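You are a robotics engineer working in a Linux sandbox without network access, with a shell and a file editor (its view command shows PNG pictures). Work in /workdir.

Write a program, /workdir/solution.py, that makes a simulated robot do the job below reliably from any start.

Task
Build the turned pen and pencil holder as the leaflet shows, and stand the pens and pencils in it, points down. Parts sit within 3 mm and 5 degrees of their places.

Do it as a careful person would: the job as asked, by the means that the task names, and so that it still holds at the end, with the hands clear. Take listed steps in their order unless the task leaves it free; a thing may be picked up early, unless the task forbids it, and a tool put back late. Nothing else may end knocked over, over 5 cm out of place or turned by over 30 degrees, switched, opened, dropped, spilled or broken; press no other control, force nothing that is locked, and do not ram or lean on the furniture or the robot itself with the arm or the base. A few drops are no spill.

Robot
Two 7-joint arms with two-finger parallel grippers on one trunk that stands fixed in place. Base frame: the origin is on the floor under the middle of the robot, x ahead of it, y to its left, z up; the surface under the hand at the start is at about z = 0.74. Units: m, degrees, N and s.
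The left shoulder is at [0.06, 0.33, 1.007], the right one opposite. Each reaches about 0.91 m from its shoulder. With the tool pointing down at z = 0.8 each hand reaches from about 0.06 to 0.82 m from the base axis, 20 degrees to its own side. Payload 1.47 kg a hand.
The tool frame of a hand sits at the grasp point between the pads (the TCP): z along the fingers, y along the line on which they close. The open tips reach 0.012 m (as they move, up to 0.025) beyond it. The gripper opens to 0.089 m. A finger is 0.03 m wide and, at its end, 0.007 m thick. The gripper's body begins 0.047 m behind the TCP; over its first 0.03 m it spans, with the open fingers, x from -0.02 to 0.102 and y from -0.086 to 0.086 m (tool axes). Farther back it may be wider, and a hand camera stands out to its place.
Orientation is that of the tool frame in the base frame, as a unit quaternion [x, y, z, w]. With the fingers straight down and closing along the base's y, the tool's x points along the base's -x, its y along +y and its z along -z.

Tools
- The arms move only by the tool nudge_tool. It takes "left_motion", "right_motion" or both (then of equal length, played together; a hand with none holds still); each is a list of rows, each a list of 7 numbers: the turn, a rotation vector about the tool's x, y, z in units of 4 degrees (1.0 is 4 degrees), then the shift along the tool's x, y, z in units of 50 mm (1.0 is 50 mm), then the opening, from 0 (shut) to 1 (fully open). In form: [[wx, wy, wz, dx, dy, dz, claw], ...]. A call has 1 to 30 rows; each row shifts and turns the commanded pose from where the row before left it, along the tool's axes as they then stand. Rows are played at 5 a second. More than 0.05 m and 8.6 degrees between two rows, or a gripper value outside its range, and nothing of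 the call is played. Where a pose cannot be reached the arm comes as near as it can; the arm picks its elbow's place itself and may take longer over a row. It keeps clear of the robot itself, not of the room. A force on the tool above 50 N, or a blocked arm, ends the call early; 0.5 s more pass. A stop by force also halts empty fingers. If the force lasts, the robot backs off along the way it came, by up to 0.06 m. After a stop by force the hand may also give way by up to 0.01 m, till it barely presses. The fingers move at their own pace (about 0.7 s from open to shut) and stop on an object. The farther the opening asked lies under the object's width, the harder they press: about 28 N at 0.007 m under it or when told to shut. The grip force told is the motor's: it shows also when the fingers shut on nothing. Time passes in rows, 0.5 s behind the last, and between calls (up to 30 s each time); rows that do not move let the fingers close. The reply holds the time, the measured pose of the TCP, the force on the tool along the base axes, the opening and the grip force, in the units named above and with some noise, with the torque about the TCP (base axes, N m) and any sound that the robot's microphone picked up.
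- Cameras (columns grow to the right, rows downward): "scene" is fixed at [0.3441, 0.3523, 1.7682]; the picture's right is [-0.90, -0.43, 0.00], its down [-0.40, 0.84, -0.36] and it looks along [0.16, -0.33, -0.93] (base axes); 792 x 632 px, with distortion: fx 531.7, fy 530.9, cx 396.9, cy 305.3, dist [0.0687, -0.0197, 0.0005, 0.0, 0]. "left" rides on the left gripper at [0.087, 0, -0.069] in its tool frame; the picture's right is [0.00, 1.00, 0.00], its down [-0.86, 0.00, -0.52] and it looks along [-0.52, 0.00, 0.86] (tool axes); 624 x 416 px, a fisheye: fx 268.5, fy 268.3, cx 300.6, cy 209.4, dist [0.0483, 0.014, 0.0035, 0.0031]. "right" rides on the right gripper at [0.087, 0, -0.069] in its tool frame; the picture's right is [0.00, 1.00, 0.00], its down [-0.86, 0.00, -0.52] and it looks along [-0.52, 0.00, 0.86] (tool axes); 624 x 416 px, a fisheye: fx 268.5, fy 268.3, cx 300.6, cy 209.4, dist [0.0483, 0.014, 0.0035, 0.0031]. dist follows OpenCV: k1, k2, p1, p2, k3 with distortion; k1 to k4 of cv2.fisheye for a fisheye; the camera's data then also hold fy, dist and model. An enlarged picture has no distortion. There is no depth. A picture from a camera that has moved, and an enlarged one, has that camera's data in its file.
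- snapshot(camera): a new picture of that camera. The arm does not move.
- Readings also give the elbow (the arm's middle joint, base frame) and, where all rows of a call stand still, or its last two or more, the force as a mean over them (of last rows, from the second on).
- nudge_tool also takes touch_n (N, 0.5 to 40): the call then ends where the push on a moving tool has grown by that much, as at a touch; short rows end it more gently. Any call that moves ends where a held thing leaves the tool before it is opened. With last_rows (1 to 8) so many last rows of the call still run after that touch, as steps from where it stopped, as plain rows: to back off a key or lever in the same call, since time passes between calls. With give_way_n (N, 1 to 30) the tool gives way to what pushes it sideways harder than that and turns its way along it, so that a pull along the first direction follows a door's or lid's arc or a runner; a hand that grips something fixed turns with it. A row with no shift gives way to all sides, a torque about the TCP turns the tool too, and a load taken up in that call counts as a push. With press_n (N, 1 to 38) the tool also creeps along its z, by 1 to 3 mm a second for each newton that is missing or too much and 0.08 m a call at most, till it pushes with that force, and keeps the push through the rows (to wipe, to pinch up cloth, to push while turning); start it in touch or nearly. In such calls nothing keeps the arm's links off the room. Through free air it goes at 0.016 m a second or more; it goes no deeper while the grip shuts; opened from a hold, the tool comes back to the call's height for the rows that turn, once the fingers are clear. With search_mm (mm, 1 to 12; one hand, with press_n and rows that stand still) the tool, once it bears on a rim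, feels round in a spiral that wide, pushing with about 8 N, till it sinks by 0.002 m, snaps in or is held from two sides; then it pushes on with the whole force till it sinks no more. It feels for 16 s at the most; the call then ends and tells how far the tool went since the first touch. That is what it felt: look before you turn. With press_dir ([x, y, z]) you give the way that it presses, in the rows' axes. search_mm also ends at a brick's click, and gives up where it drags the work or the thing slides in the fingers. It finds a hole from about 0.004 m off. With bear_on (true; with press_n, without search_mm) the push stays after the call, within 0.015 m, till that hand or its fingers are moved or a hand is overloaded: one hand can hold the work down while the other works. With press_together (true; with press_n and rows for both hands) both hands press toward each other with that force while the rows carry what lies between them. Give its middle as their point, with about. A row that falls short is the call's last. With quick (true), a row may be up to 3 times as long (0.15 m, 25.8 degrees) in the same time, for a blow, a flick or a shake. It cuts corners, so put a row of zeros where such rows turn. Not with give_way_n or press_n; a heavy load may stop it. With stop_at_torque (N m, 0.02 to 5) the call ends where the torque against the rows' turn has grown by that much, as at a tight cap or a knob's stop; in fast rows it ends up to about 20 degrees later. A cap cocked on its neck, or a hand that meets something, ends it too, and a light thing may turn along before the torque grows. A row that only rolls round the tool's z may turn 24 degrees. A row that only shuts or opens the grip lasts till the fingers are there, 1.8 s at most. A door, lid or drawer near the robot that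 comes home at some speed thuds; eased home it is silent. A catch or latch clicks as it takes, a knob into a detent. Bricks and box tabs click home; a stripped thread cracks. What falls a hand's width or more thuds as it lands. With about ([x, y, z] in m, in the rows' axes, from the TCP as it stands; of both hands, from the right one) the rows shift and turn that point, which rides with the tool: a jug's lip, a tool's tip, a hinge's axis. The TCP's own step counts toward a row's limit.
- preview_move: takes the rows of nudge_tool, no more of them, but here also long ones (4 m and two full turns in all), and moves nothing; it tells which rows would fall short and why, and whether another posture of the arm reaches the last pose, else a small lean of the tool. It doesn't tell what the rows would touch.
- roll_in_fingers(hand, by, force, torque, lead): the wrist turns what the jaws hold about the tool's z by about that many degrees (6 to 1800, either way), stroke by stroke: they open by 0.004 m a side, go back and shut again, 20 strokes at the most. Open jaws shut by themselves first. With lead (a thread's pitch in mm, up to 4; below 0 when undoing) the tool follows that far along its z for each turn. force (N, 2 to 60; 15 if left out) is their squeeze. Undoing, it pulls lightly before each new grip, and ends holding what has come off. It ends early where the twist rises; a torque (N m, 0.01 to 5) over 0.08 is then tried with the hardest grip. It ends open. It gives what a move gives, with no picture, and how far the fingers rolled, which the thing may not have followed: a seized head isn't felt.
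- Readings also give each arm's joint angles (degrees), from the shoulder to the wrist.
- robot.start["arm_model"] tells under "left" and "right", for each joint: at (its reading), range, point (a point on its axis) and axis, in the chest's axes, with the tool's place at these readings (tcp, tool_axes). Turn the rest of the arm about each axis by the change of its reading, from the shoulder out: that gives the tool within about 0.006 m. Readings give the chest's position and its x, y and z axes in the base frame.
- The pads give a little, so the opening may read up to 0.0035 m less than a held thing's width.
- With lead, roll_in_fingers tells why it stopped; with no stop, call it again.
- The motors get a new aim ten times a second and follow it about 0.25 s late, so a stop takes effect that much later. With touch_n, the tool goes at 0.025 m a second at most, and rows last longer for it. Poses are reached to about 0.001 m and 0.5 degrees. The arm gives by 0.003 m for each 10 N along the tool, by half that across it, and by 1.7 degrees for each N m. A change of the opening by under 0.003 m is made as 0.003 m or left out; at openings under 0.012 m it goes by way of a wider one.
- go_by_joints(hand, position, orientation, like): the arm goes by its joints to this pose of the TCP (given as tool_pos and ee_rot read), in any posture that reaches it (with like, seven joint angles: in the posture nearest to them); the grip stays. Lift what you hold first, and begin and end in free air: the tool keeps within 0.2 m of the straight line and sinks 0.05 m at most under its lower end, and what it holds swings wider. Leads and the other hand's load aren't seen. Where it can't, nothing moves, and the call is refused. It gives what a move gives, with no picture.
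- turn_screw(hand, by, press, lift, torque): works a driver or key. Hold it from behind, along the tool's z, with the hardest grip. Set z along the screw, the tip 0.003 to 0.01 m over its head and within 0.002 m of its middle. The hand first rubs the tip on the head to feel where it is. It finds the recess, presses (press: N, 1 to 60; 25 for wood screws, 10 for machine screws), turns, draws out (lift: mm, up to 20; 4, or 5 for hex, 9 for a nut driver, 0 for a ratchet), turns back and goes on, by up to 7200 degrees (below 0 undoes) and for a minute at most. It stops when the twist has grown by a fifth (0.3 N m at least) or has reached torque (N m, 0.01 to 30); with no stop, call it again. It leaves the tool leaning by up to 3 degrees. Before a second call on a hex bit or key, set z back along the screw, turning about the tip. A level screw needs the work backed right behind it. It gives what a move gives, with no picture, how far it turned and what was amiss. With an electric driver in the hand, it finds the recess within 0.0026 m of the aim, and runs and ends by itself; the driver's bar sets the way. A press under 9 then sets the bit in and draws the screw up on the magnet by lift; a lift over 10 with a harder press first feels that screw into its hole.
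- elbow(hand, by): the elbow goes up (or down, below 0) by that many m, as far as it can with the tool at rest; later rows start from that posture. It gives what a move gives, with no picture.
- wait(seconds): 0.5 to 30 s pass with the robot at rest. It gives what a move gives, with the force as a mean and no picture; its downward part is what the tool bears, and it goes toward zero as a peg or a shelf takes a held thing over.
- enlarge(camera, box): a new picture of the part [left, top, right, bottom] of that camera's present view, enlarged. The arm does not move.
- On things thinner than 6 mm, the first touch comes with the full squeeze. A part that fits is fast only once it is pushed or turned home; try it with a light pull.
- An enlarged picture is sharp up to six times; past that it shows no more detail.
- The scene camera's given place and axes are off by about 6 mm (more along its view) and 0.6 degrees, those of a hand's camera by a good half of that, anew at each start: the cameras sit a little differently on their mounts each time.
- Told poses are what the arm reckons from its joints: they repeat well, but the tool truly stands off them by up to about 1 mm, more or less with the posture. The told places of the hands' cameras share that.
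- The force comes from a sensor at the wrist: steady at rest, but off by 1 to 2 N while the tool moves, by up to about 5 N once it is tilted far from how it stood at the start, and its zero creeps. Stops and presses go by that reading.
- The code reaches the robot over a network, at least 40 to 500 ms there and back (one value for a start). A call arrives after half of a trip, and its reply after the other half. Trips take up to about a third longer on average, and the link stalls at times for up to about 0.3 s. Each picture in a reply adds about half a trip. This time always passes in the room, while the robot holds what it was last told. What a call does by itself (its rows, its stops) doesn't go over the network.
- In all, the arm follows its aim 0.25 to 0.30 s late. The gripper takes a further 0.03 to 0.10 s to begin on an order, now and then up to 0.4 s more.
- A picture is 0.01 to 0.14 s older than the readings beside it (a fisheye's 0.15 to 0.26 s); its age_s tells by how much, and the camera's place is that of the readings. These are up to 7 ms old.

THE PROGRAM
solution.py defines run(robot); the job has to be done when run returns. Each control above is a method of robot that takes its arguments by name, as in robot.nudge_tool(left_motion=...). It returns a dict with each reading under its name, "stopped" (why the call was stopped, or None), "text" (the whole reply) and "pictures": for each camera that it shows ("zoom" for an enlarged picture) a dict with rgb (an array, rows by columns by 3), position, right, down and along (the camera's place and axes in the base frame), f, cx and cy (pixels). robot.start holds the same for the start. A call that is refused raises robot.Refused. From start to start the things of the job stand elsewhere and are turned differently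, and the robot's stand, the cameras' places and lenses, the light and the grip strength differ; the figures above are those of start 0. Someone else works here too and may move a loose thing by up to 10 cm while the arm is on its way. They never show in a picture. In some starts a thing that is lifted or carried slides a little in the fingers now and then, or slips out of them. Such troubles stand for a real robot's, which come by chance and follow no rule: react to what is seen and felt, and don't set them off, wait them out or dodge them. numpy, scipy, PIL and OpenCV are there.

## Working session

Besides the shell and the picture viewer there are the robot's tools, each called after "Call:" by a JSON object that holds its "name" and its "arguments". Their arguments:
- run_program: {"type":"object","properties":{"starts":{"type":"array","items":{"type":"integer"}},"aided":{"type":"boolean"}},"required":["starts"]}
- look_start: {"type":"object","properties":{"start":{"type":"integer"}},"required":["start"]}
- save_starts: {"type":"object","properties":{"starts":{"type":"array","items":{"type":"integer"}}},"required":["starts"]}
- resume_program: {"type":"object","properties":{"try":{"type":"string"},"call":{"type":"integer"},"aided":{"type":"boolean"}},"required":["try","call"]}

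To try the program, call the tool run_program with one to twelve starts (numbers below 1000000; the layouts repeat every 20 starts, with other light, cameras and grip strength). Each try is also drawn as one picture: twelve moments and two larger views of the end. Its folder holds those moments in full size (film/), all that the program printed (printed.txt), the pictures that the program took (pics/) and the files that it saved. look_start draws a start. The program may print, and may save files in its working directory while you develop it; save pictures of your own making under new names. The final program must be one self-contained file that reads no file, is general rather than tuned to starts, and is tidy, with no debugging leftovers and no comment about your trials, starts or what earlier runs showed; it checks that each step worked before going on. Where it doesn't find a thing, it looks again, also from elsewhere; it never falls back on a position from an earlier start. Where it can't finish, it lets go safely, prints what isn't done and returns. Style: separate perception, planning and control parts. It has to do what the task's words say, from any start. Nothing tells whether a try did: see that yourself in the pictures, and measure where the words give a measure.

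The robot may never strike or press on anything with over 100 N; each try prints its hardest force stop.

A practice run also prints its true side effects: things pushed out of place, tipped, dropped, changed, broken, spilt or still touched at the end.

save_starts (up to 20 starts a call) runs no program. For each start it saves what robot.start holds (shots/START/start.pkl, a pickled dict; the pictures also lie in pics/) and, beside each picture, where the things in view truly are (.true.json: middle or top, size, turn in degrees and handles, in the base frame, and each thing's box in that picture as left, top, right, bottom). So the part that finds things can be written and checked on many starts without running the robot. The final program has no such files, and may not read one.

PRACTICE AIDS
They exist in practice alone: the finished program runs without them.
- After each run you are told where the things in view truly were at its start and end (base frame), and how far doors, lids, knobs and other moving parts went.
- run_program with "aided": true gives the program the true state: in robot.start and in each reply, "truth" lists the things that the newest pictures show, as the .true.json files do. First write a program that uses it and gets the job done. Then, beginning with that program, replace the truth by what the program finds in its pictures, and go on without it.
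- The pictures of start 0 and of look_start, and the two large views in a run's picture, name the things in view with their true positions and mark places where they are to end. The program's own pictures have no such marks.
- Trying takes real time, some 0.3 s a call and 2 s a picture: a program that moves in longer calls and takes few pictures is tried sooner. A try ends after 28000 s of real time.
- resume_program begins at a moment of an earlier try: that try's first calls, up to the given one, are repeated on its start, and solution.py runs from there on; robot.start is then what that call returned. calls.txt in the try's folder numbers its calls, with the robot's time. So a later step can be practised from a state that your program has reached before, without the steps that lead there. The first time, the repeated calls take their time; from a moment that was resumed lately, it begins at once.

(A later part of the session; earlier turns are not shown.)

```bash
cd /workdir; ls; ls src dev runs 2>/dev/null; wc -l src/*.py solution.py
```

```text
dev
pics
runs
shots
solution.py
src
start0
dev:
a.png
b.png
build.py
bundle.pkl
bundle.py
c.png
collect1.py
core0.py
core1.py
ims.pkl
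kin.py
lay.py
lib0.py
mounts0.pkl
prof0.py
rec.py
shapes1.py
sol.py
sviews.pkl
t1.py
t10.py
t11.py
t12.py
t13.py
t14.py
t15.py
t16.py
t17.py
t18.py
t2.py
t3.py
t4.py
t5.py
t6.py
t7.py
t8.py
t9.py
util.py
views.pkl

runs:
002_start0
003_start0
004_start0
005_start0
006_start0
007_start20
008_start21
008_start22
008_start23
008_start24
008_start25
008_start26
008_start28
008_start30
008_start33
008_start34
008_start38
008_start39

src:
00_head.py
10_models.py
20_perception.py
30_planning.py
40_control.py
    70 src/00_head.py
   301 src/10_models.py
   283 src/20_perception.py
   229 src/30_planning.py
   310 src/40_control.py
  1251 solution.py
  2444 total
```

```bash
cd /workdir; cat src/00_head.py src/10_models.py
```

```text
"""Builds the turned pen and pencil holder and stands the pens and pencils in it.

The file has four parts: models of the things and of the hand, perception, planning and control.
Lengths are in metres and angles in degrees; sizes written with MM are in millimetres.
"""
import itertools
from dataclasses import dataclass, field

import cv2
import numpy as np
from scipy.spatial.transform import Rotation

MM = 0.001
X, Y, Z = np.eye(3)
HANDS = ("left", "right")


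def turn(axis, degrees):
    return Rotation.from_rotvec(np.radians(degrees) * np.asarray(axis, float)).as_matrix()


def unit(vectors):
    return vectors / (np.linalg.norm(vectors, axis=-1, keepdims=True) + 1e-12)


def heading(vector):
    return float(np.degrees(np.arctan2(vector[1], vector[0])))


def wrap(degrees, period=360.0):
    return (degrees + period / 2) % period - period / 2


def level_distance(a, b):
    return float(np.hypot(a[0] - b[0], a[1] - b[1]))


class Pose:
    """A rigid transform: calling it carries points from its own frame into the outer one."""

    def __init__(self, p=(0, 0, 0), R=None):
        self.p = np.array(p, float)
        self.R = np.eye(3) if R is None else np.array(R, float)

    def __call__(self, points):
        return np.asarray(points) @ self.R.T + self.p

    def __matmul__(self, other):
        return Pose(self(other.p), self.R @ other.R)

    def inverse(self):
        return Pose(-self.R.T @ self.p, self.R.T)

    def shifted(self, shift):
        return Pose(self.p + shift, self.R)

    def angle_to(self, other):
        return float(np.degrees(Rotation.from_matrix(self.R.T @ other.R).magnitude()))

    @property
    def yaw(self):
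        return heading(self.R[:, 0])

    @property
    def lean(self):
        return float(np.degrees(np.arccos(np.clip(self.R[2, 2], -1, 1))))


def upright(position, yaw=0.0):
    return Pose(position, turn(Z, yaw))


# ======================================================================================================================
# Models. Every shape has its origin in the middle of its underside and z along its axis.
# ======================================================================================================================

TABLE = 0.74


def circle(radius, height, centre=(0, 0), count=None):
    """Points and tangents of a level circle."""
    angles = np.linspace(0, 2 * np.pi, count or int(12 + 1.6 * radius), endpoint=False) + radius + height
    outward = np.stack([np.cos(angles), np.sin(angles), 0 * angles], 1)
    return np.array([*centre, height]) + radius * outward, np.cross(Z, outward)


def segment(start, end, count):
    """Points and tangents of a straight line, its ends left out."""
    points = np.linspace(start, end, count + 2)[1:-1]
    return points, np.tile(unit(np.subtract(end, start)), (count, 1))


def lattice(low, high, pitch):
    """Points that fill a box."""
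    axes = [np.linspace(a, b, int(np.ceil((b - a) / pitch)) + 1) for a, b in zip(low, high)]
    return np.stack(np.meshgrid(*axes), -1).reshape(-1, len(axes))


class Shape:
    """A solid, described in millimetres by contains() and curves(), and bounded by a sphere."""
    middle, extent = np.zeros(3), 0.0

    def hides(self, pose, points, eye):
        """Which of the points lie behind this solid as seen from the eye."""
        local = pose.inverse()
        start = local(points) / MM
        way = unit(local(eye) / MM - start)
        nearest = ((self.middle - start) * way).sum(1)
        half_chord = np.sqrt(np.maximum(self.extent ** 2 - ((self.middle - start) ** 2).sum(1) + nearest ** 2, 0))
        enter, leave = np.maximum(nearest - half_chord, 0.6), nearest + half_chord
        hit = leave > enter
        along = enter[hit, None] + (leave - enter)[hit, None] * np.linspace(0, 1, 70) ** 1.4
        hit[hit] = self.contains(start[hit, None] + along[..., None] * way[hit, None]).any(1)
        return hit

    def edges(self, pose, eye, blockers=()):
        """The points and tangents of the edges that can be seen from the eye."""
        points, tangents = map(np.concatenate, zip(*self.curves(pose.inverse()(eye) / MM)))
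        points, tangents = pose(points * MM), tangents @ pose.R.T
        for shape, place in [(self, pose), *blockers]:
            seen = ~shape.hides(place, points, eye)
            points, tangents = points[seen], tangents[seen]
        return points, tangents


class Turned(Shape):
    """A solid of revolution. The profile lists (radius, height) and a third entry where a crease shows."""
    CELLS_PER_MM = 5

    def __init__(self, profile):
        self.profile = np.array([corner[:2] for corner in profile], float)
        self.creases = [corner[:2] for corner in profile if len(corner) > 2]
        self.radius, self.height = self.profile.max(0)
        self.middle, self.extent = Z * self.height / 2, np.hypot(self.radius, self.height / 2)
        self.section = np.zeros((int(self.height + 3) * self.CELLS_PER_MM, int(self.radius + 3) * self.CELLS_PER_MM), np.uint8)
        cv2.fillPoly(self.section, [np.round((self.profile + [0, 1]) * self.CELLS_PER_MM).astype(np.int32)], 1)
        self.section = cv2.erode(self.section, np.ones((3, 3), np.uint8))

    def contains(self, points):
        cells = np.stack([points[..., 2] + 1, np.hypot(points[..., 0], points[..., 1])], -1) * self.CELLS_PER_MM
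        cells = np.clip(cells + 0.5, 0, np.array(self.section.shape) - 1).astype(int)
        return self.section[cells[..., 0], cells[..., 1]] > 0

    def curves(self, eye):
        curves = [circle(*crease) for crease in self.creases]
        for low, high in zip(self.profile, self.profile[1:]):
            widening, rise = high - low
            if rise < 2.5:
                continue
            cosine = (low[0] + widening / rise * (eye[2] - low[1])) / max(np.hypot(eye[0], eye[1]), 1e-6)
            for side in (1, -1) if abs(cosine) < 0.95 else ():
                plane = np.array([turn(Z, heading(eye) + side * np.degrees(np.arccos(cosine))) @ X, Z])
                curves.append(segment(low @ plane, high @ plane, int(rise / 3) + 1))
        return curves

    def spheres(self):
        """Points with radii (in the fourth column) that stand for the solid when clearance is reckoned."""
        if self.radius < 10:
            return np.array([[0, 0, z, self.radius] for z in np.linspace(0, self.height - self.radius / 2, 28)])
        rings = [circle(self.radius, z, count=36)[0] for z in np.linspace(5, self.height, int(self.height / 9) + 1)]
        return np.pad(np.concatenate(rings), ((0, 0), (0, 1)))


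class DrilledTop(Turned):
    """The top with its knob and six holes; a big hole lies on its x axis."""
    FACE, CHAMFER, BIG, SMALL, PITCH_RADIUS = 22.0, 1.2, 6.05, 4.45, 21.2

    def __init__(self):
        super().__init__([(0, 0), (30.5, 0, 1), (30.5, 12), (38.45, 12, 1), (38.45, 16.8, 1), (35.2, 21.2), (30, 22),
                          (6.2, 22, 1), (7.5, 26.4), (7.5, 35.5, 1), (5, 39, 1), (0, 39)])
        self.holes = [((turn(Z, 60 * k) @ X)[:2] * self.PITCH_RADIUS, self.SMALL if k % 2 else self.BIG) for k in range(6)]

    def contains(self, points):
        solid = super().contains(points)
        flare = np.clip(points[..., 2] - self.FACE + self.CHAMFER, 0, self.CHAMFER) + 0.3
        for centre, radius in self.holes:
            solid &= np.linalg.norm(points[..., :2] - centre, axis=-1) > radius + flare
        return solid

    def curves(self, eye):
        mouth = [(self.CHAMFER, self.FACE), (0, self.FACE - self.CHAMFER), (0, 0)]
        return super().curves(eye) + [circle(r + wider, z, centre) for centre, r in self.holes for wider, z in mouth]

    def spheres(self):
        disc = np.concatenate([circle(r, z, count=int(r))[0] for r, z in [(38.5, 12), (38.5, 18), (33, 22), (14, 22)]])
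        return np.concatenate([np.pad(disc, ((0, 0), (0, 1))), [[0, 0, z, 7.5] for z in (26, 29, 32.5)]])


class DeskBase(Shape):
    """The rounded board; its x axis runs from the big recess to the small one."""
    HALF, CORNER, CHAMFER, FLOOR = np.array([95.0, 55.0]), 45.4, 3.0, 14.0
    BIG, SMALL = (-38.0, 25.45), (52.0, 17.4)
    radius, height, middle, extent = 95.0, 20.0, Z * 10, 98.0

    def contains(self, points):
        beyond = np.linalg.norm(np.maximum(np.abs(points[..., :2]) - self.HALF + self.CORNER, 0), axis=-1)
        z = points[..., 2]
        solid = (z < self.height - 0.2) & (beyond < self.CORNER - 0.3 - np.maximum(z - self.height + self.CHAMFER, 0))
        for x, radius in (self.BIG, self.SMALL):
            wall = radius + 0.3 + np.maximum(z - self.height + 1.55, 0)
            solid &= (z < self.FLOOR - 0.3) | (np.hypot(points[..., 0] - x, points[..., 1]) > wall)
        return solid

    def contour(self, inset, height):
        long, short = self.HALF - self.CORNER
        angles = np.radians(np.r_[0, np.linspace(0, 90, 14), [90] * 9])
        outward = np.stack([np.cos(angles), np.sin(angles), 0 * angles], 1)
        spine = np.stack([np.r_[[long] * 15, np.linspace(0.9, 0.05, 9) * long], np.r_[short / 3, [short] * 23], 0 * angles], 1)
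        quarters = [np.array([sx, sy, 1]) for sx in (1, -1) for sy in (1, -1)]
        points = np.concatenate([(spine + outward * (self.CORNER - inset) + Z * height) * q for q in quarters])
        return points, np.concatenate([np.cross(Z, outward * q) for q in quarters])

    def curves(self, eye):
        mouth = [(1.55, self.height), (0, self.height - 1.6), (0, self.FLOOR)]
        recesses = [circle(r + wider, z, (x, 0)) for x, r in (self.BIG, self.SMALL) for wider, z in mouth]
        return recesses + [self.contour(self.CHAMFER, self.height), self.contour(0, self.height - self.CHAMFER)]

    def spheres(self):
        points = np.concatenate([self.contour(inset, self.height)[0][::step] for inset, step in [(0, 1), (20, 3), (40, 6)]])
        return np.pad(points, ((0, 0), (0, 1)))


class Rack(Shape):
    """The block in which the pens and pencils stand in a row along its x axis."""
    HALF, FLOOR = np.array([125.0, 28.0, 25.0]), 6.0
    radius, height, middle, extent = 128.0, 50.0, Z * 25, 131.0

    def contains(self, points):
        return (np.abs(points - self.middle) < self.HALF - 0.3).all(-1)

    def curves(self, eye):
        corners = np.array([(1, 1, 0), (-1, 1, 0), (-1, -1, 0), (1, -1, 0), (1, 1, 0)]) * self.HALF
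        return [segment(a + Z * z, b + Z * z, int(np.linalg.norm(a - b) / 6))
                for a, b in zip(corners, corners[1:]) for z in (0, self.height)]

    def spheres(self):
        return np.pad(lattice(self.middle - self.HALF * [1, 1, 0], self.middle + self.HALF, 14), ((0, 0), (0, 1)))


class Leaflet(Shape):
    """A sheet that leans back on its stand; its lower edge runs along y."""
    HALF_WIDTH, SLOPE = 210.0, np.tan(np.radians(27))
    radius, height, middle, extent = 210.0, 265.0, np.zeros(3), 0.0

    def contains(self, points):
        return np.zeros(points.shape[:-1], bool)

    def at(self, y, z):
        return np.stack(np.broadcast_arrays(z * self.SLOPE, y, z), -1)

    def curves(self, eye):
        half = self.HALF_WIDTH
        return [segment(self.at(-half, 1), self.at(half, 1), 60),
                *(segment(self.at(y, 0), self.at(y, 150), 25) for y in (half, -half))]

    def spheres(self):
        sheet = self.at(*lattice((-self.HALF_WIDTH, 0), (self.HALF_WIDTH, self.height), 18).T)
        return np.pad(np.concatenate([sheet, sheet[::3] + X * 60]), ((0, 0), (0, 1)), constant_values=4)


class Gripper(Shape):
    """The hand at one opening, as boxes in the tool frame."""
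    FULL_OPENING, HALF_PAD = 89.0, 16.0
    middle, extent = np.array([0.0, 0.0, -20.0]), 85.0

    def __init__(self, opening):
        self.half, self.tip = opening / 2, self.tip_at(opening)
        half, tip = self.half, self.tip
        knuckle_y, knuckle_z = (np.interp(opening, [0, 27, 53, 89], v) for v in ([53, 66, 77, 88], [-40, -47, -55, -72]))
        finger = [(16, half, half + 7, tip - 40, tip), (8, half + 7, half + 14, tip - 45, tip - 10),
                  (12, half + 4, half + 22, tip - 56, tip - 39), (12, 0, half + 38, tip - 72, tip - 58),
                  (12, 0, knuckle_y, -110, knuckle_z)]
        boxes = [((-x, side * y0, z0), (x, side * y1, z1)) for x, y0, y1, z0, z1 in finger for side in (1, -1)]
        boxes += [((-26, -54, -75), (26, 54, -47)), ((-38, -54, -155), (38, 54, -75)), ((-38, -38, -280), (38, 38, -155)),
                  ((-58, -25, -120), (-30, 25, -82)), ((75, -15, -102), (112, 15, -64)), ((36, -15, -135), (100, 15, -95))]
        boxes = np.array(boxes, float)
        self.centres, self.halves = boxes.mean(1), np.abs(boxes[:, 1] - boxes[:, 0]) / 2
        signs = np.array(list(itertools.product((1, -1), repeat=3)))
        self.corners = self.centres[:, None] + self.halves[:, None] * signs

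    @staticmethod
    def tip_at(opening):
        """How far the finger tips reach beyond the TCP; they swing on links 55 mm long."""
        return np.sqrt(55 ** 2 - (opening / 2 - 9) ** 2) - 30.04

    def distance(self, points):
        outside = np.abs(points[..., None, :] - self.centres) - self.halves
        return (np.linalg.norm(np.maximum(outside, 0), axis=-1) + np.minimum(outside.max(-1), 0)).min(-1)

    def contains(self, points):
        return (np.abs(points[..., None, :] - self.centres[:6]) < self.halves[:6]).all(-1).any(-1)

    def silhouette(self):
        """The fingers' outline as the hand camera sees it: points, tangents and the side on which it is bright."""
        lines = [((15.41, 2, -1.55), (15.41, 7, -1.55), 6, 1), ((15.79, 7.04, -0.5), (16.02, 7.09, -12), 10, 1),
                 ((14, 0.1, -1.09), (-12, 0.1, -1.09), 14, -1), ((-14.45, 0.08, -4), (-14.45, 0.08, -33), 16, -1),
                 ((7.84, 14.05, -12), (7.96, 14.07, -33), 14, 1), ((6.84, 9.5, -10.05), (6.77, 13, -10.12), 5, 1)]
        root, pieces = np.array([0, self.half, self.tip]), []
        for (start, end, count, bright), side in itertools.product(lines, (1, -1)):
            points, tangents = segment((root + start) * [1, side, 1], (root + end) * [1, side, 1], count)
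            pieces.append((points * MM, tangents, np.full(count, bright * side)))
        return tuple(map(np.concatenate, zip(*pieces)))


@dataclass(frozen=True)
class Material:
    """A colour relative to the table's: its hue, its least saturation and the range of its brightness."""
    hue: float
    hue_width: float
    saturation: float
    brightness: tuple
    blur: float = 0.2   # of the ends of that range


MAPLE = Material(-65, 13, 0.12, (-0.7, 1.0))
WALNUT = Material(-33, 14, 0.08, (-1.4, -0.2))
CHERRY = Material(-36, 10, 0.24, (-0.9, 0.3))
PADAUK = Material(-8, 12, 0.25, (-1.2, 0.3))
PURPLE = Material(40, 25, 0.25, (-1.4, 0.2))
GREEN = Material(-140, 28, 0.25, (-1.4, 0.2))
PAPER = Material(0, np.inf, -0.2, (0.1, 2.0), 1.0)


@dataclass(frozen=True, eq=False)
class Kind:
    """A sort of part, and how it is held (millimetres)."""
    name: str
    shape: Shape
    material: Material
    shoulder: float = 0.0      # height of the face that comes to rest on the part below
    width: float = 0.0         # across the place where it is gripped
    opening: float = 0.0       # of the fingers on their way down to it
    grip_height: float = 0.0   # of the pads' lowest corner
    period: float = 0.0        # it looks the same after this turn about its axis; 0 if after any

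    @property
    def slender(self):
        return self.shape.radius < 10

    @property
    def release(self):
        """The opening at which the fingers let go of it."""
        return min(self.width + (6 if self.slender else 10), Gripper.FULL_OPENING)


def rebate(height):
    return [(40, height - 0.5, 1), (39.4, height), (36.6, height, 1), (35.35, height - 1.15, 1),
            (35.35, height - 5.4, 1), (31, height - 5.4, 1)]


SPIGOT = [(31, 0, 1), (34.7, 0, 1), (34.7, 5), (39.4, 5), (40, 5.6, 1)]
BASE = Kind("desk base", DeskBase(), WALNUT, period=360)
FOOT = Kind("cup foot", Turned([(0, 0), (25, 0, 1), (25, 6), (35.8, 6), (38.3, 8.8, 1), (39.5, 15), (38, 21), (40, 27),
                                *rebate(41), (30.9, 19.9, 1), (29.2, 15.3), (0, 13)]), MAPLE, 6, 80, 89, 25)
WALNUT_BAND = Kind("walnut band", Turned(SPIGOT + rebate(16)), WALNUT, 5, 80, 89, 5.5)
TALL_RING = Kind("tall maple ring", Turned(SPIGOT + rebate(35)), MAPLE, 5, 80, 89, 18)
RED_BAND = Kind("red band", Turned(SPIGOT + rebate(16)), PADAUK, 5, 80, 89, 5.5)
RIM = Kind("grooved cup rim", Turned(SPIGOT + [(40, 22.5, 1), (39.4, 23), (32.5, 23, 1), (31, 21.65, 1)]), MAPLE, 5, 80, 89, 7)
TOP = Kind("drilled top", DrilledTop(), WALNUT, 12, 15, 40, 23.5, period=120)
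DISH = Kind("paper clip dish", Turned([(0, 0), (17, 0, 1), (17, 6), (24, 6), (28, 9.3, 1), (28, 24, 1), (27, 25, 1),
                                       (24.45, 25, 1), (23.5, 15, 1), (0, 10)]), CHERRY, 6, 56, 72, 9.5)
PEN = Kind("pen", Turned([(0, 0), (0.5, 0), (3.9, 16, 1), (5, 30, 1), (5.3, 45), (5.3, 74.5, 1), (5.3, 79, 1), (5.3, 125),
                          (4.8, 140, 1), (4.4, 143, 1), (2.1, 145, 1), (0, 145)]), PURPLE, 0, 10.7, 28, 124)
PENCIL = Kind("pencil", Turned([(0, 0), (0.3, 0), (3.75, 20, 1), (3.75, 148, 1), (3.75, 158.5, 1), (3, 160, 1), (0, 160)]),
              GREEN, 0, 7.5, 24, 144)
STACK = (FOOT, WALNUT_BAND, TALL_RING, RED_BAND, RIM, TOP)
STEPS = (*STACK, DISH, PEN, PEN, PEN, PENCIL, PENCIL, PENCIL)

HOLDER_DEPTH = sum(k.shape.height - k.shoulder for k in STACK[:-1]) + FOOT.shoulder + DrilledTop.FACE - TOP.shoulder - 13
RACK = Kind("rack", Rack(), MAPLE, period=180)
LEAFLET = Kind("leaflet", Leaflet(), PAPER, period=360)
```

```bash
cd /workdir; cat src/20_perception.py
```

```text
# ======================================================================================================================
# Perception
# ======================================================================================================================

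def sample(image, pixels):
    """The image's values at these places, interpolated."""
    flat = np.asarray(pixels, np.float32).reshape(-1, 2)
    padded = np.pad(flat, ((0, -len(flat) % 256 + 256), (0, 0))).reshape(-1, 256, 2)
    values = cv2.remap(image, padded, None, cv2.INTER_LINEAR, borderMode=cv2.BORDER_REPLICATE)
    return values.reshape(-1, *image.shape[2:])[:len(flat)].reshape(pixels.shape[:-1] + image.shape[2:])


def camera_pose(picture):
    axes = np.array([picture["right"], picture["down"], picture["along"]], float).T
    return Pose(picture["position"], Rotation.from_matrix(axes).as_matrix())


class Lens:
    """A hand camera's fisheye, or the plain perspective of an enlarged picture."""

    def __init__(self, picture):
        self.focal = np.array([picture["f"], picture.get("fy", picture["f"])], float)
        self.centre = np.array([picture["cx"], picture["cy"]], float)
        self.size = np.array(np.shape(picture["rgb"])[1::-1])
        self.fisheye = [*picture["dist"][::-1], 1] if picture.get("model") == "fisheye" else None

    def project(self, points):
        across, depth = points[..., :2], points[..., 2:]
        if self.fisheye is None:
            return across / np.maximum(depth, MM) * self.focal + self.centre
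        angle = np.arctan2(np.linalg.norm(across, axis=-1, keepdims=True), depth)
        return unit(across) * angle * np.polyval(self.fisheye, angle ** 2) * self.focal + self.centre


class View:
    """A picture, the camera's pose, and the solids known to stand in the way."""

    def __init__(self, picture, pose, blockers=()):
        self.lens, self.pose, self.blockers = Lens(picture), pose, list(blockers)
        self.rgb = cv2.GaussianBlur(np.asarray(picture["rgb"], np.float32), (0, 0), 0.7)

    def project(self, points):
        return self.lens.project(self.pose.inverse()(points))

    def shows(self, pixels):
        return ((pixels > 4) & (pixels < self.lens.size - 5)).all(-1)

    def pixels_per_mm(self, point):
        return self.lens.focal[0] * MM / np.linalg.norm(point - self.pose.p)


# ---- Fitting a model's edges to the edges in pictures ----------------------------------------------------------------

@dataclass
class Fit:
    pose: Pose
    quality: float   # share of the model's edges that the pictures bear out, weighted by contrast
    count: int       # of the edge points in view


def edge_candidates(view, points, tangents, bright_side, pivot, reach):
    """For each model point, the strongest edges across it within reach (mm).

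    Returns how the point moves across its edge with the six motions of the model (mm per m or radian),
    the edges' offsets (mm), their weights and the size of a pixel (mm)."""
    pixels = view.project(points)
    shown = view.shows(pixels)
    points, tangents, bright_side, pixels = points[shown], tangents[shown], bright_side[shown], pixels[shown]
    scale = view.pixels_per_mm(points.mean(0) if len(points) else pivot)
    along = unit(view.project(points + 1e-4 * tangents) - pixels)
    across = np.stack([along[:, 1], -along[:, 0]], 1)
    steps = np.arange(-1, 2) if not len(points) else np.arange(-int(reach * scale) - 6, int(reach * scale) + 7)
    strip = pixels[:, None, None] + steps[:, None, None] * across[:, None, None] + np.linspace(-3, 3, 5)[:, None] * along[:, None, None]
    colours = sample(view.rgb, strip).mean(2)
    change = colours[:, 2:] - colours[:, :-2]
    slope = np.linalg.norm(change, axis=2)
    before, at, after = slope[:, :-2], slope[:, 1:-1], slope[:, 2:]
    wanted = (at >= before) & (at > after) & (change[:, 1:-1].sum(2) * bright_side[:, None] >= 0)
    contrast = np.where(wanted, at / (np.linalg.norm(colours[:, 2:-2], axis=2) + 30), 0)
    offsets = steps[2:-2] + np.clip((before - after) / np.minimum(2 * (before - 2 * at + after), -1e-6), -1, 1)
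    best = np.argsort(-contrast, 1)[:, :8]
    contrast, offsets = np.take_along_axis(contrast, best, 1), np.take_along_axis(offsets, best, 1)
    shift = np.stack([((view.project(points + 1e-4 * axis) - pixels) * across).sum(1) / 1e-4 for axis in (X, Y, Z)], 1)
    motion = np.hstack([shift, np.cross(points - pivot, shift)])
    return motion / scale, offsets / scale, contrast / (contrast + 0.06), np.full(len(points), 1 / scale)


def best_motion(motion, offsets, weights, pixel, spread, reach):
    """The motion within the spread that lays most model points on edges: a random search that narrows down."""
    rng = np.random.default_rng(0)
    trials = rng.uniform(-1, 1, (2500, 6)) * spread
    trials[0] = 0
    bins = np.linspace(-reach, reach, 241)
    for share in (0.12, 0.06, 0.03, 0.015):
        width = np.maximum(0.8 * share * reach, np.maximum(0.25, 0.7 * pixel))[:, None, None]
        support = (weights[:, :, None] * np.exp(-0.5 * ((bins - offsets[:, :, None]) / width) ** 2)).max(1)
        index = np.clip((trials @ motion.T + reach) / (bins[1] - bins[0]) + 0.5, 0, len(bins) - 1).astype(int)
        leaders = trials[np.argsort(-support[np.arange(len(motion)), index].mean(1))[:25]]
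        trials = np.concatenate([leaders, np.repeat(leaders, 30, 0) + rng.normal(size=(750, 6)) * spread * share])
    return leaders[0]


def align(views, edges, pose, shift, twist=(0, 0, 0), pivot=(0, 0, 0), search=True):
    """Moves a model by about shift (mm) and twist (degrees, about the pivot) until its edges lie on those in the views.

    edges(view, pose) gives the model's points, tangents and bright sides (0 where unknown)."""
    spread = np.r_[np.broadcast_to(shift, 3) * MM, np.radians(np.broadcast_to(twist, 3))]
    travelled, fit = np.zeros(6), Fit(pose, 0.0, 0)

    def candidates(reach):
        found = [edge_candidates(view, *edges(view, pose), pose(pivot), reach) for view in views]
        found = [f for f in found if len(f[0])]
        return [np.concatenate(column) for column in zip(*found)] if sum(len(f[0]) for f in found) >= 15 else None

    def moved(step):
        about, rotation = pose(pivot), Rotation.from_rotvec(step[3:]).as_matrix()
        return Pose(rotation @ (pose.p - about) + about + step[:3], rotation @ pose.R)

    for share in (1, 0.35) if search else ():
        reach = share * (1.3 * spread[:3].max() / MM + 60 * spread[3:].max()) + 1
        found = candidates(reach)
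        if found is None:
            return fit
        step = best_motion(*found, share * spread, reach)
        pose, travelled = moved(step), travelled + step
    for tolerance in (0.4, 0.25, 0.25):
        found = candidates(1.0)
        if found is None:
            return fit
        motion, offsets, weights, pixel = found
        width, step, scaled = np.maximum(tolerance, 0.7 * pixel), np.zeros(6), motion * spread
        for _ in range(6):
            errors = offsets - (motion @ step)[:, None]
            support = weights * np.exp(-0.5 * (errors / width[:, None]) ** 2)
            error, support = errors[np.arange(len(errors)), support.argmax(1)], support.max(1)
            weight = support / (2 * width) ** 2
            pull = scaled.T @ (weight * error) - (travelled + step) / np.maximum(spread, 1e-12)
            step += spread * np.linalg.solve((scaled.T * weight) @ scaled + np.eye(6), pull)
        pose, travelled = moved(step), travelled + step
    return Fit(pose, float(support.mean()), len(support))


def locate(views, shape, pose, shift, twist=(0, 0, 0), pivot=None, search=True):
    """Fits a shape that is thought to be near this pose."""
    def edges(view, place):
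        points, tangents = shape.edges(place, view.pose.p, view.blockers)
        return points, tangents, np.zeros(len(points))

    return align(views, edges, pose, shift, twist, shape.middle * MM if pivot is None else pivot, search)


def calibrate_mount(mount, shots):
    """The camera's true pose in the tool frame, from pictures of the fingers given as (picture, opening)."""
    outlines = {View(picture, mount): Gripper(opening).silhouette() for picture, opening in shots}

    def edges(view, pose):
        points, tangents, bright_side = outlines[view]
        return pose(points), tangents @ pose.R.T, bright_side

    fit = align(outlines, edges, Pose(), 12, pivot=mount.p)
    fit = align(outlines, edges, fit.pose, 3, 0.3, pivot=mount.p, search=False)
    return Fit(fit.pose.inverse() @ mount, fit.quality, fit.count)


# ---- Finding things on the table by their colours --------------------------------------------------------------------

def likeness(material, rgb, table_colour):
    """From 0 to 1, how well each colour suits the material. A negative saturation is an upper limit."""
    level = np.log(rgb + 8) - np.log(np.float32(table_colour) + 8)
    red, blue, brightness = level[..., 0] - level[..., 1], level[..., 2] - level[..., 1], level.mean(-1)
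    hue = np.exp(-0.5 * (wrap(np.degrees(np.arctan2(blue, red)) - material.hue) / material.hue_width) ** 2)
    saturation = np.clip(0.5 + 1.5 * (np.hypot(red, blue) - abs(material.saturation)) / material.saturation, 0, 1)
    darkest, brightest = material.brightness
    return hue * saturation * np.clip(0.5 + np.minimum(brightness - darkest, brightest - brightness) / material.blur, 0, 1)


class TableMap:
    """Wide views laid over each other in level planes, in which each material's places can be searched."""
    CELL, ORIGIN, CELLS = 2.5, np.array([0.18, -0.68]), (340, 560)

    def __init__(self, views):
        self.views = views
        self.grid = np.stack(np.meshgrid(*map(np.arange, self.CELLS), indexing="ij"), -1) * self.CELL * MM + self.ORIGIN
        self.masks = [self.free_pixels(view) for view in views]
        self.table_colours = [self.table_colour(view, mask) for view, mask in zip(views, self.masks)]
        self.planes, self.images = {}, {}

    @staticmethod
    def free_pixels(view):
        """1 where the view shows the room, 0 on the own hand and outside the lens's circle."""
        mask = np.zeros(view.rgb.shape[:2], np.float32)
        cv2.circle(mask, np.round(view.lens.centre).astype(int), int(1.15 * view.lens.focal[0]), 1, -1)
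        gripper, tool = view.blockers[0]
        for corners in gripper.corners[:11]:
            cv2.fillConvexPoly(mask, cv2.convexHull(view.project(tool(corners * MM)).astype(np.int32)), 0)
        return cv2.erode(mask, np.ones((7, 7), np.uint8), borderValue=0)

    @staticmethod
    def table_colour(view, mask):
        points = np.pad(lattice((0.35, -0.35), (0.8, 0.45), 0.01), ((0, 0), (0, 1)), constant_values=TABLE)
        pixels = view.project(points)
        free = sample(mask, pixels) > 0.5
        return np.median(sample(view.rgb, pixels[free]) if free.sum() > 50 else view.rgb[mask > 0], 0)

    def layer(self, material, height):
        """How much the plane at this height (mm) over the table looks like the material."""
        if height not in self.planes:
            points = np.dstack([self.grid, np.full(self.CELLS, TABLE + height * MM)])
            self.planes[height] = []
            for view, mask in zip(self.views, self.masks):
                pixels = view.project(points).astype(np.float32)
                steepness = np.maximum(unit(view.pose.p - points)[..., 2], 0).astype(np.float32)
                self.planes[height].append((pixels, sample(mask, pixels) * steepness ** 2))
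        if material not in self.images:
            self.images[material] = [likeness(material, v.rgb, c) for v, c in zip(self.views, self.table_colours)]
        total = sum(sample(image, pixels) * weight for image, (pixels, weight) in zip(self.images[material], self.planes[height]))
        return total / (sum(weight for _, weight in self.planes[height]) + 0.05)

    def search(self, pattern, yaws=(0,), count=1, apart=30, near=None):
        """The best places, as (score, pose), for a pattern of (material, height, points, weight).

        They lie at least apart mm from each other and, if near is given as (point, mm), that close to the point."""
        layers = [self.layer(material, height) for material, height, _, _ in pattern]
        best, best_yaw = np.full(self.CELLS, -np.inf, np.float32), np.zeros(self.CELLS)
        for yaw in yaws:
            score = 0
            for layer, (_, _, points, weight) in zip(layers, pattern):
                cells = np.round(points[:, :2] @ turn(Z, yaw)[:2, :2].T / self.CELL).astype(int)
                half = np.abs(cells).max()
                kernel = np.zeros((2 * half + 1,) * 2, np.float32)
                np.add.at(kernel, tuple((cells + half).T), weight / len(cells))
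                score = score + cv2.filter2D(layer, -1, kernel, borderType=cv2.BORDER_CONSTANT)
            best_yaw[score > best] = yaw
            best = np.maximum(best, score)
        if near is not None:
            best[np.linalg.norm(self.grid - near[0][:2], axis=-1) > near[1] * MM] = -np.inf
        places = []
        for _ in range(count):
            cell = np.unravel_index(best.argmax(), self.CELLS)
            places.append((float(best[cell]), upright([*self.grid[cell], TABLE], best_yaw[cell])))
            best[np.linalg.norm(self.grid - self.grid[cell], axis=-1) < apart * MM] = -np.inf
        return places


def annulus(inner, outer):
    points = lattice((-outer, -outer), (outer, outer), 1.25)
    radius = np.linalg.norm(points, axis=1)
    return points[(radius >= inner) & (radius <= outer)]


def standing_pattern(kind):
    """Where a thing that stands upright shows its material, and where it doesn't."""
    shape, material, height = kind.shape, kind.material, kind.shape.height
    if kind is LEAFLET:
        across = np.linspace(-1, 1, 170) * shape.HALF_WIDTH
        sides = [(material, z, shape.at(np.array([-1, 1]) * (shape.HALF_WIDTH + out), z), weight)
                 for z in (35, 65) for out, weight in [(-7, 0.5), (10, -0.5)]]
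        return [(material, 0, shape.at(across, 0) + X * back, weight) for back, weight in [(5, 1.5), (-9, -1.5)]] + sides
    if kind is RACK:
        around = lattice((-140, -42), (140, 42), 2.5)
        inside, outside = (np.abs(around) < shape.HALF[:2] - 3).all(1), (np.abs(around) > shape.HALF[:2] + 5).any(1)
        return [(material, 50, around[inside], 1), (material, 50, around[outside], -0.8)]
    if kind is BASE:
        return [(material, 16, shape.contour(inset, 0)[0], weight) for inset, weight in [(5, 0.6), (25, 0.4), (-8, -0.8)]]
    if kind is TOP:
        return [(material, 16, annulus(28, 37), 0.7), (MAPLE, 35, annulus(0, 5), 0.3), (material, 16, annulus(44, 50), -0.7)]
    if kind is DISH:
        return [(material, 23, annulus(0, 27), 1), (material, 23, annulus(33, 39), -1)]
    if kind.slender:
        shaft = [(material, z, points, weight) for z in (65, 95, 120, 140)
                 for points, weight in [(annulus(0, 2), 0.25), (annulus(12, 16), -0.25)]]
        return shaft + [(RACK.material, 50, annulus(10, 20), 0.25)]
    return [(material, height, annulus(33, 39), 1), (material, height, annulus(45, 51), -0.7),
            (material, 16, annulus(0, 12), 0.15 if kind is FOOT else -0.3)]


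def recognise(views, kind, pose):
    """Fits a part that stands on the table at about this pose, turned in any way its pattern leaves open."""
    yaws = {BASE: (0, 180), TOP: range(0, 120, 15)}.get(kind, (0,))
    fits = [locate(views, kind.shape, pose @ upright((0, 0, 0), yaw), (8, 8, 1.5), (0, 0, 9 if kind.period else 0)) for yaw in yaws]
    return max(fits, key=lambda fit: fit.quality)
```

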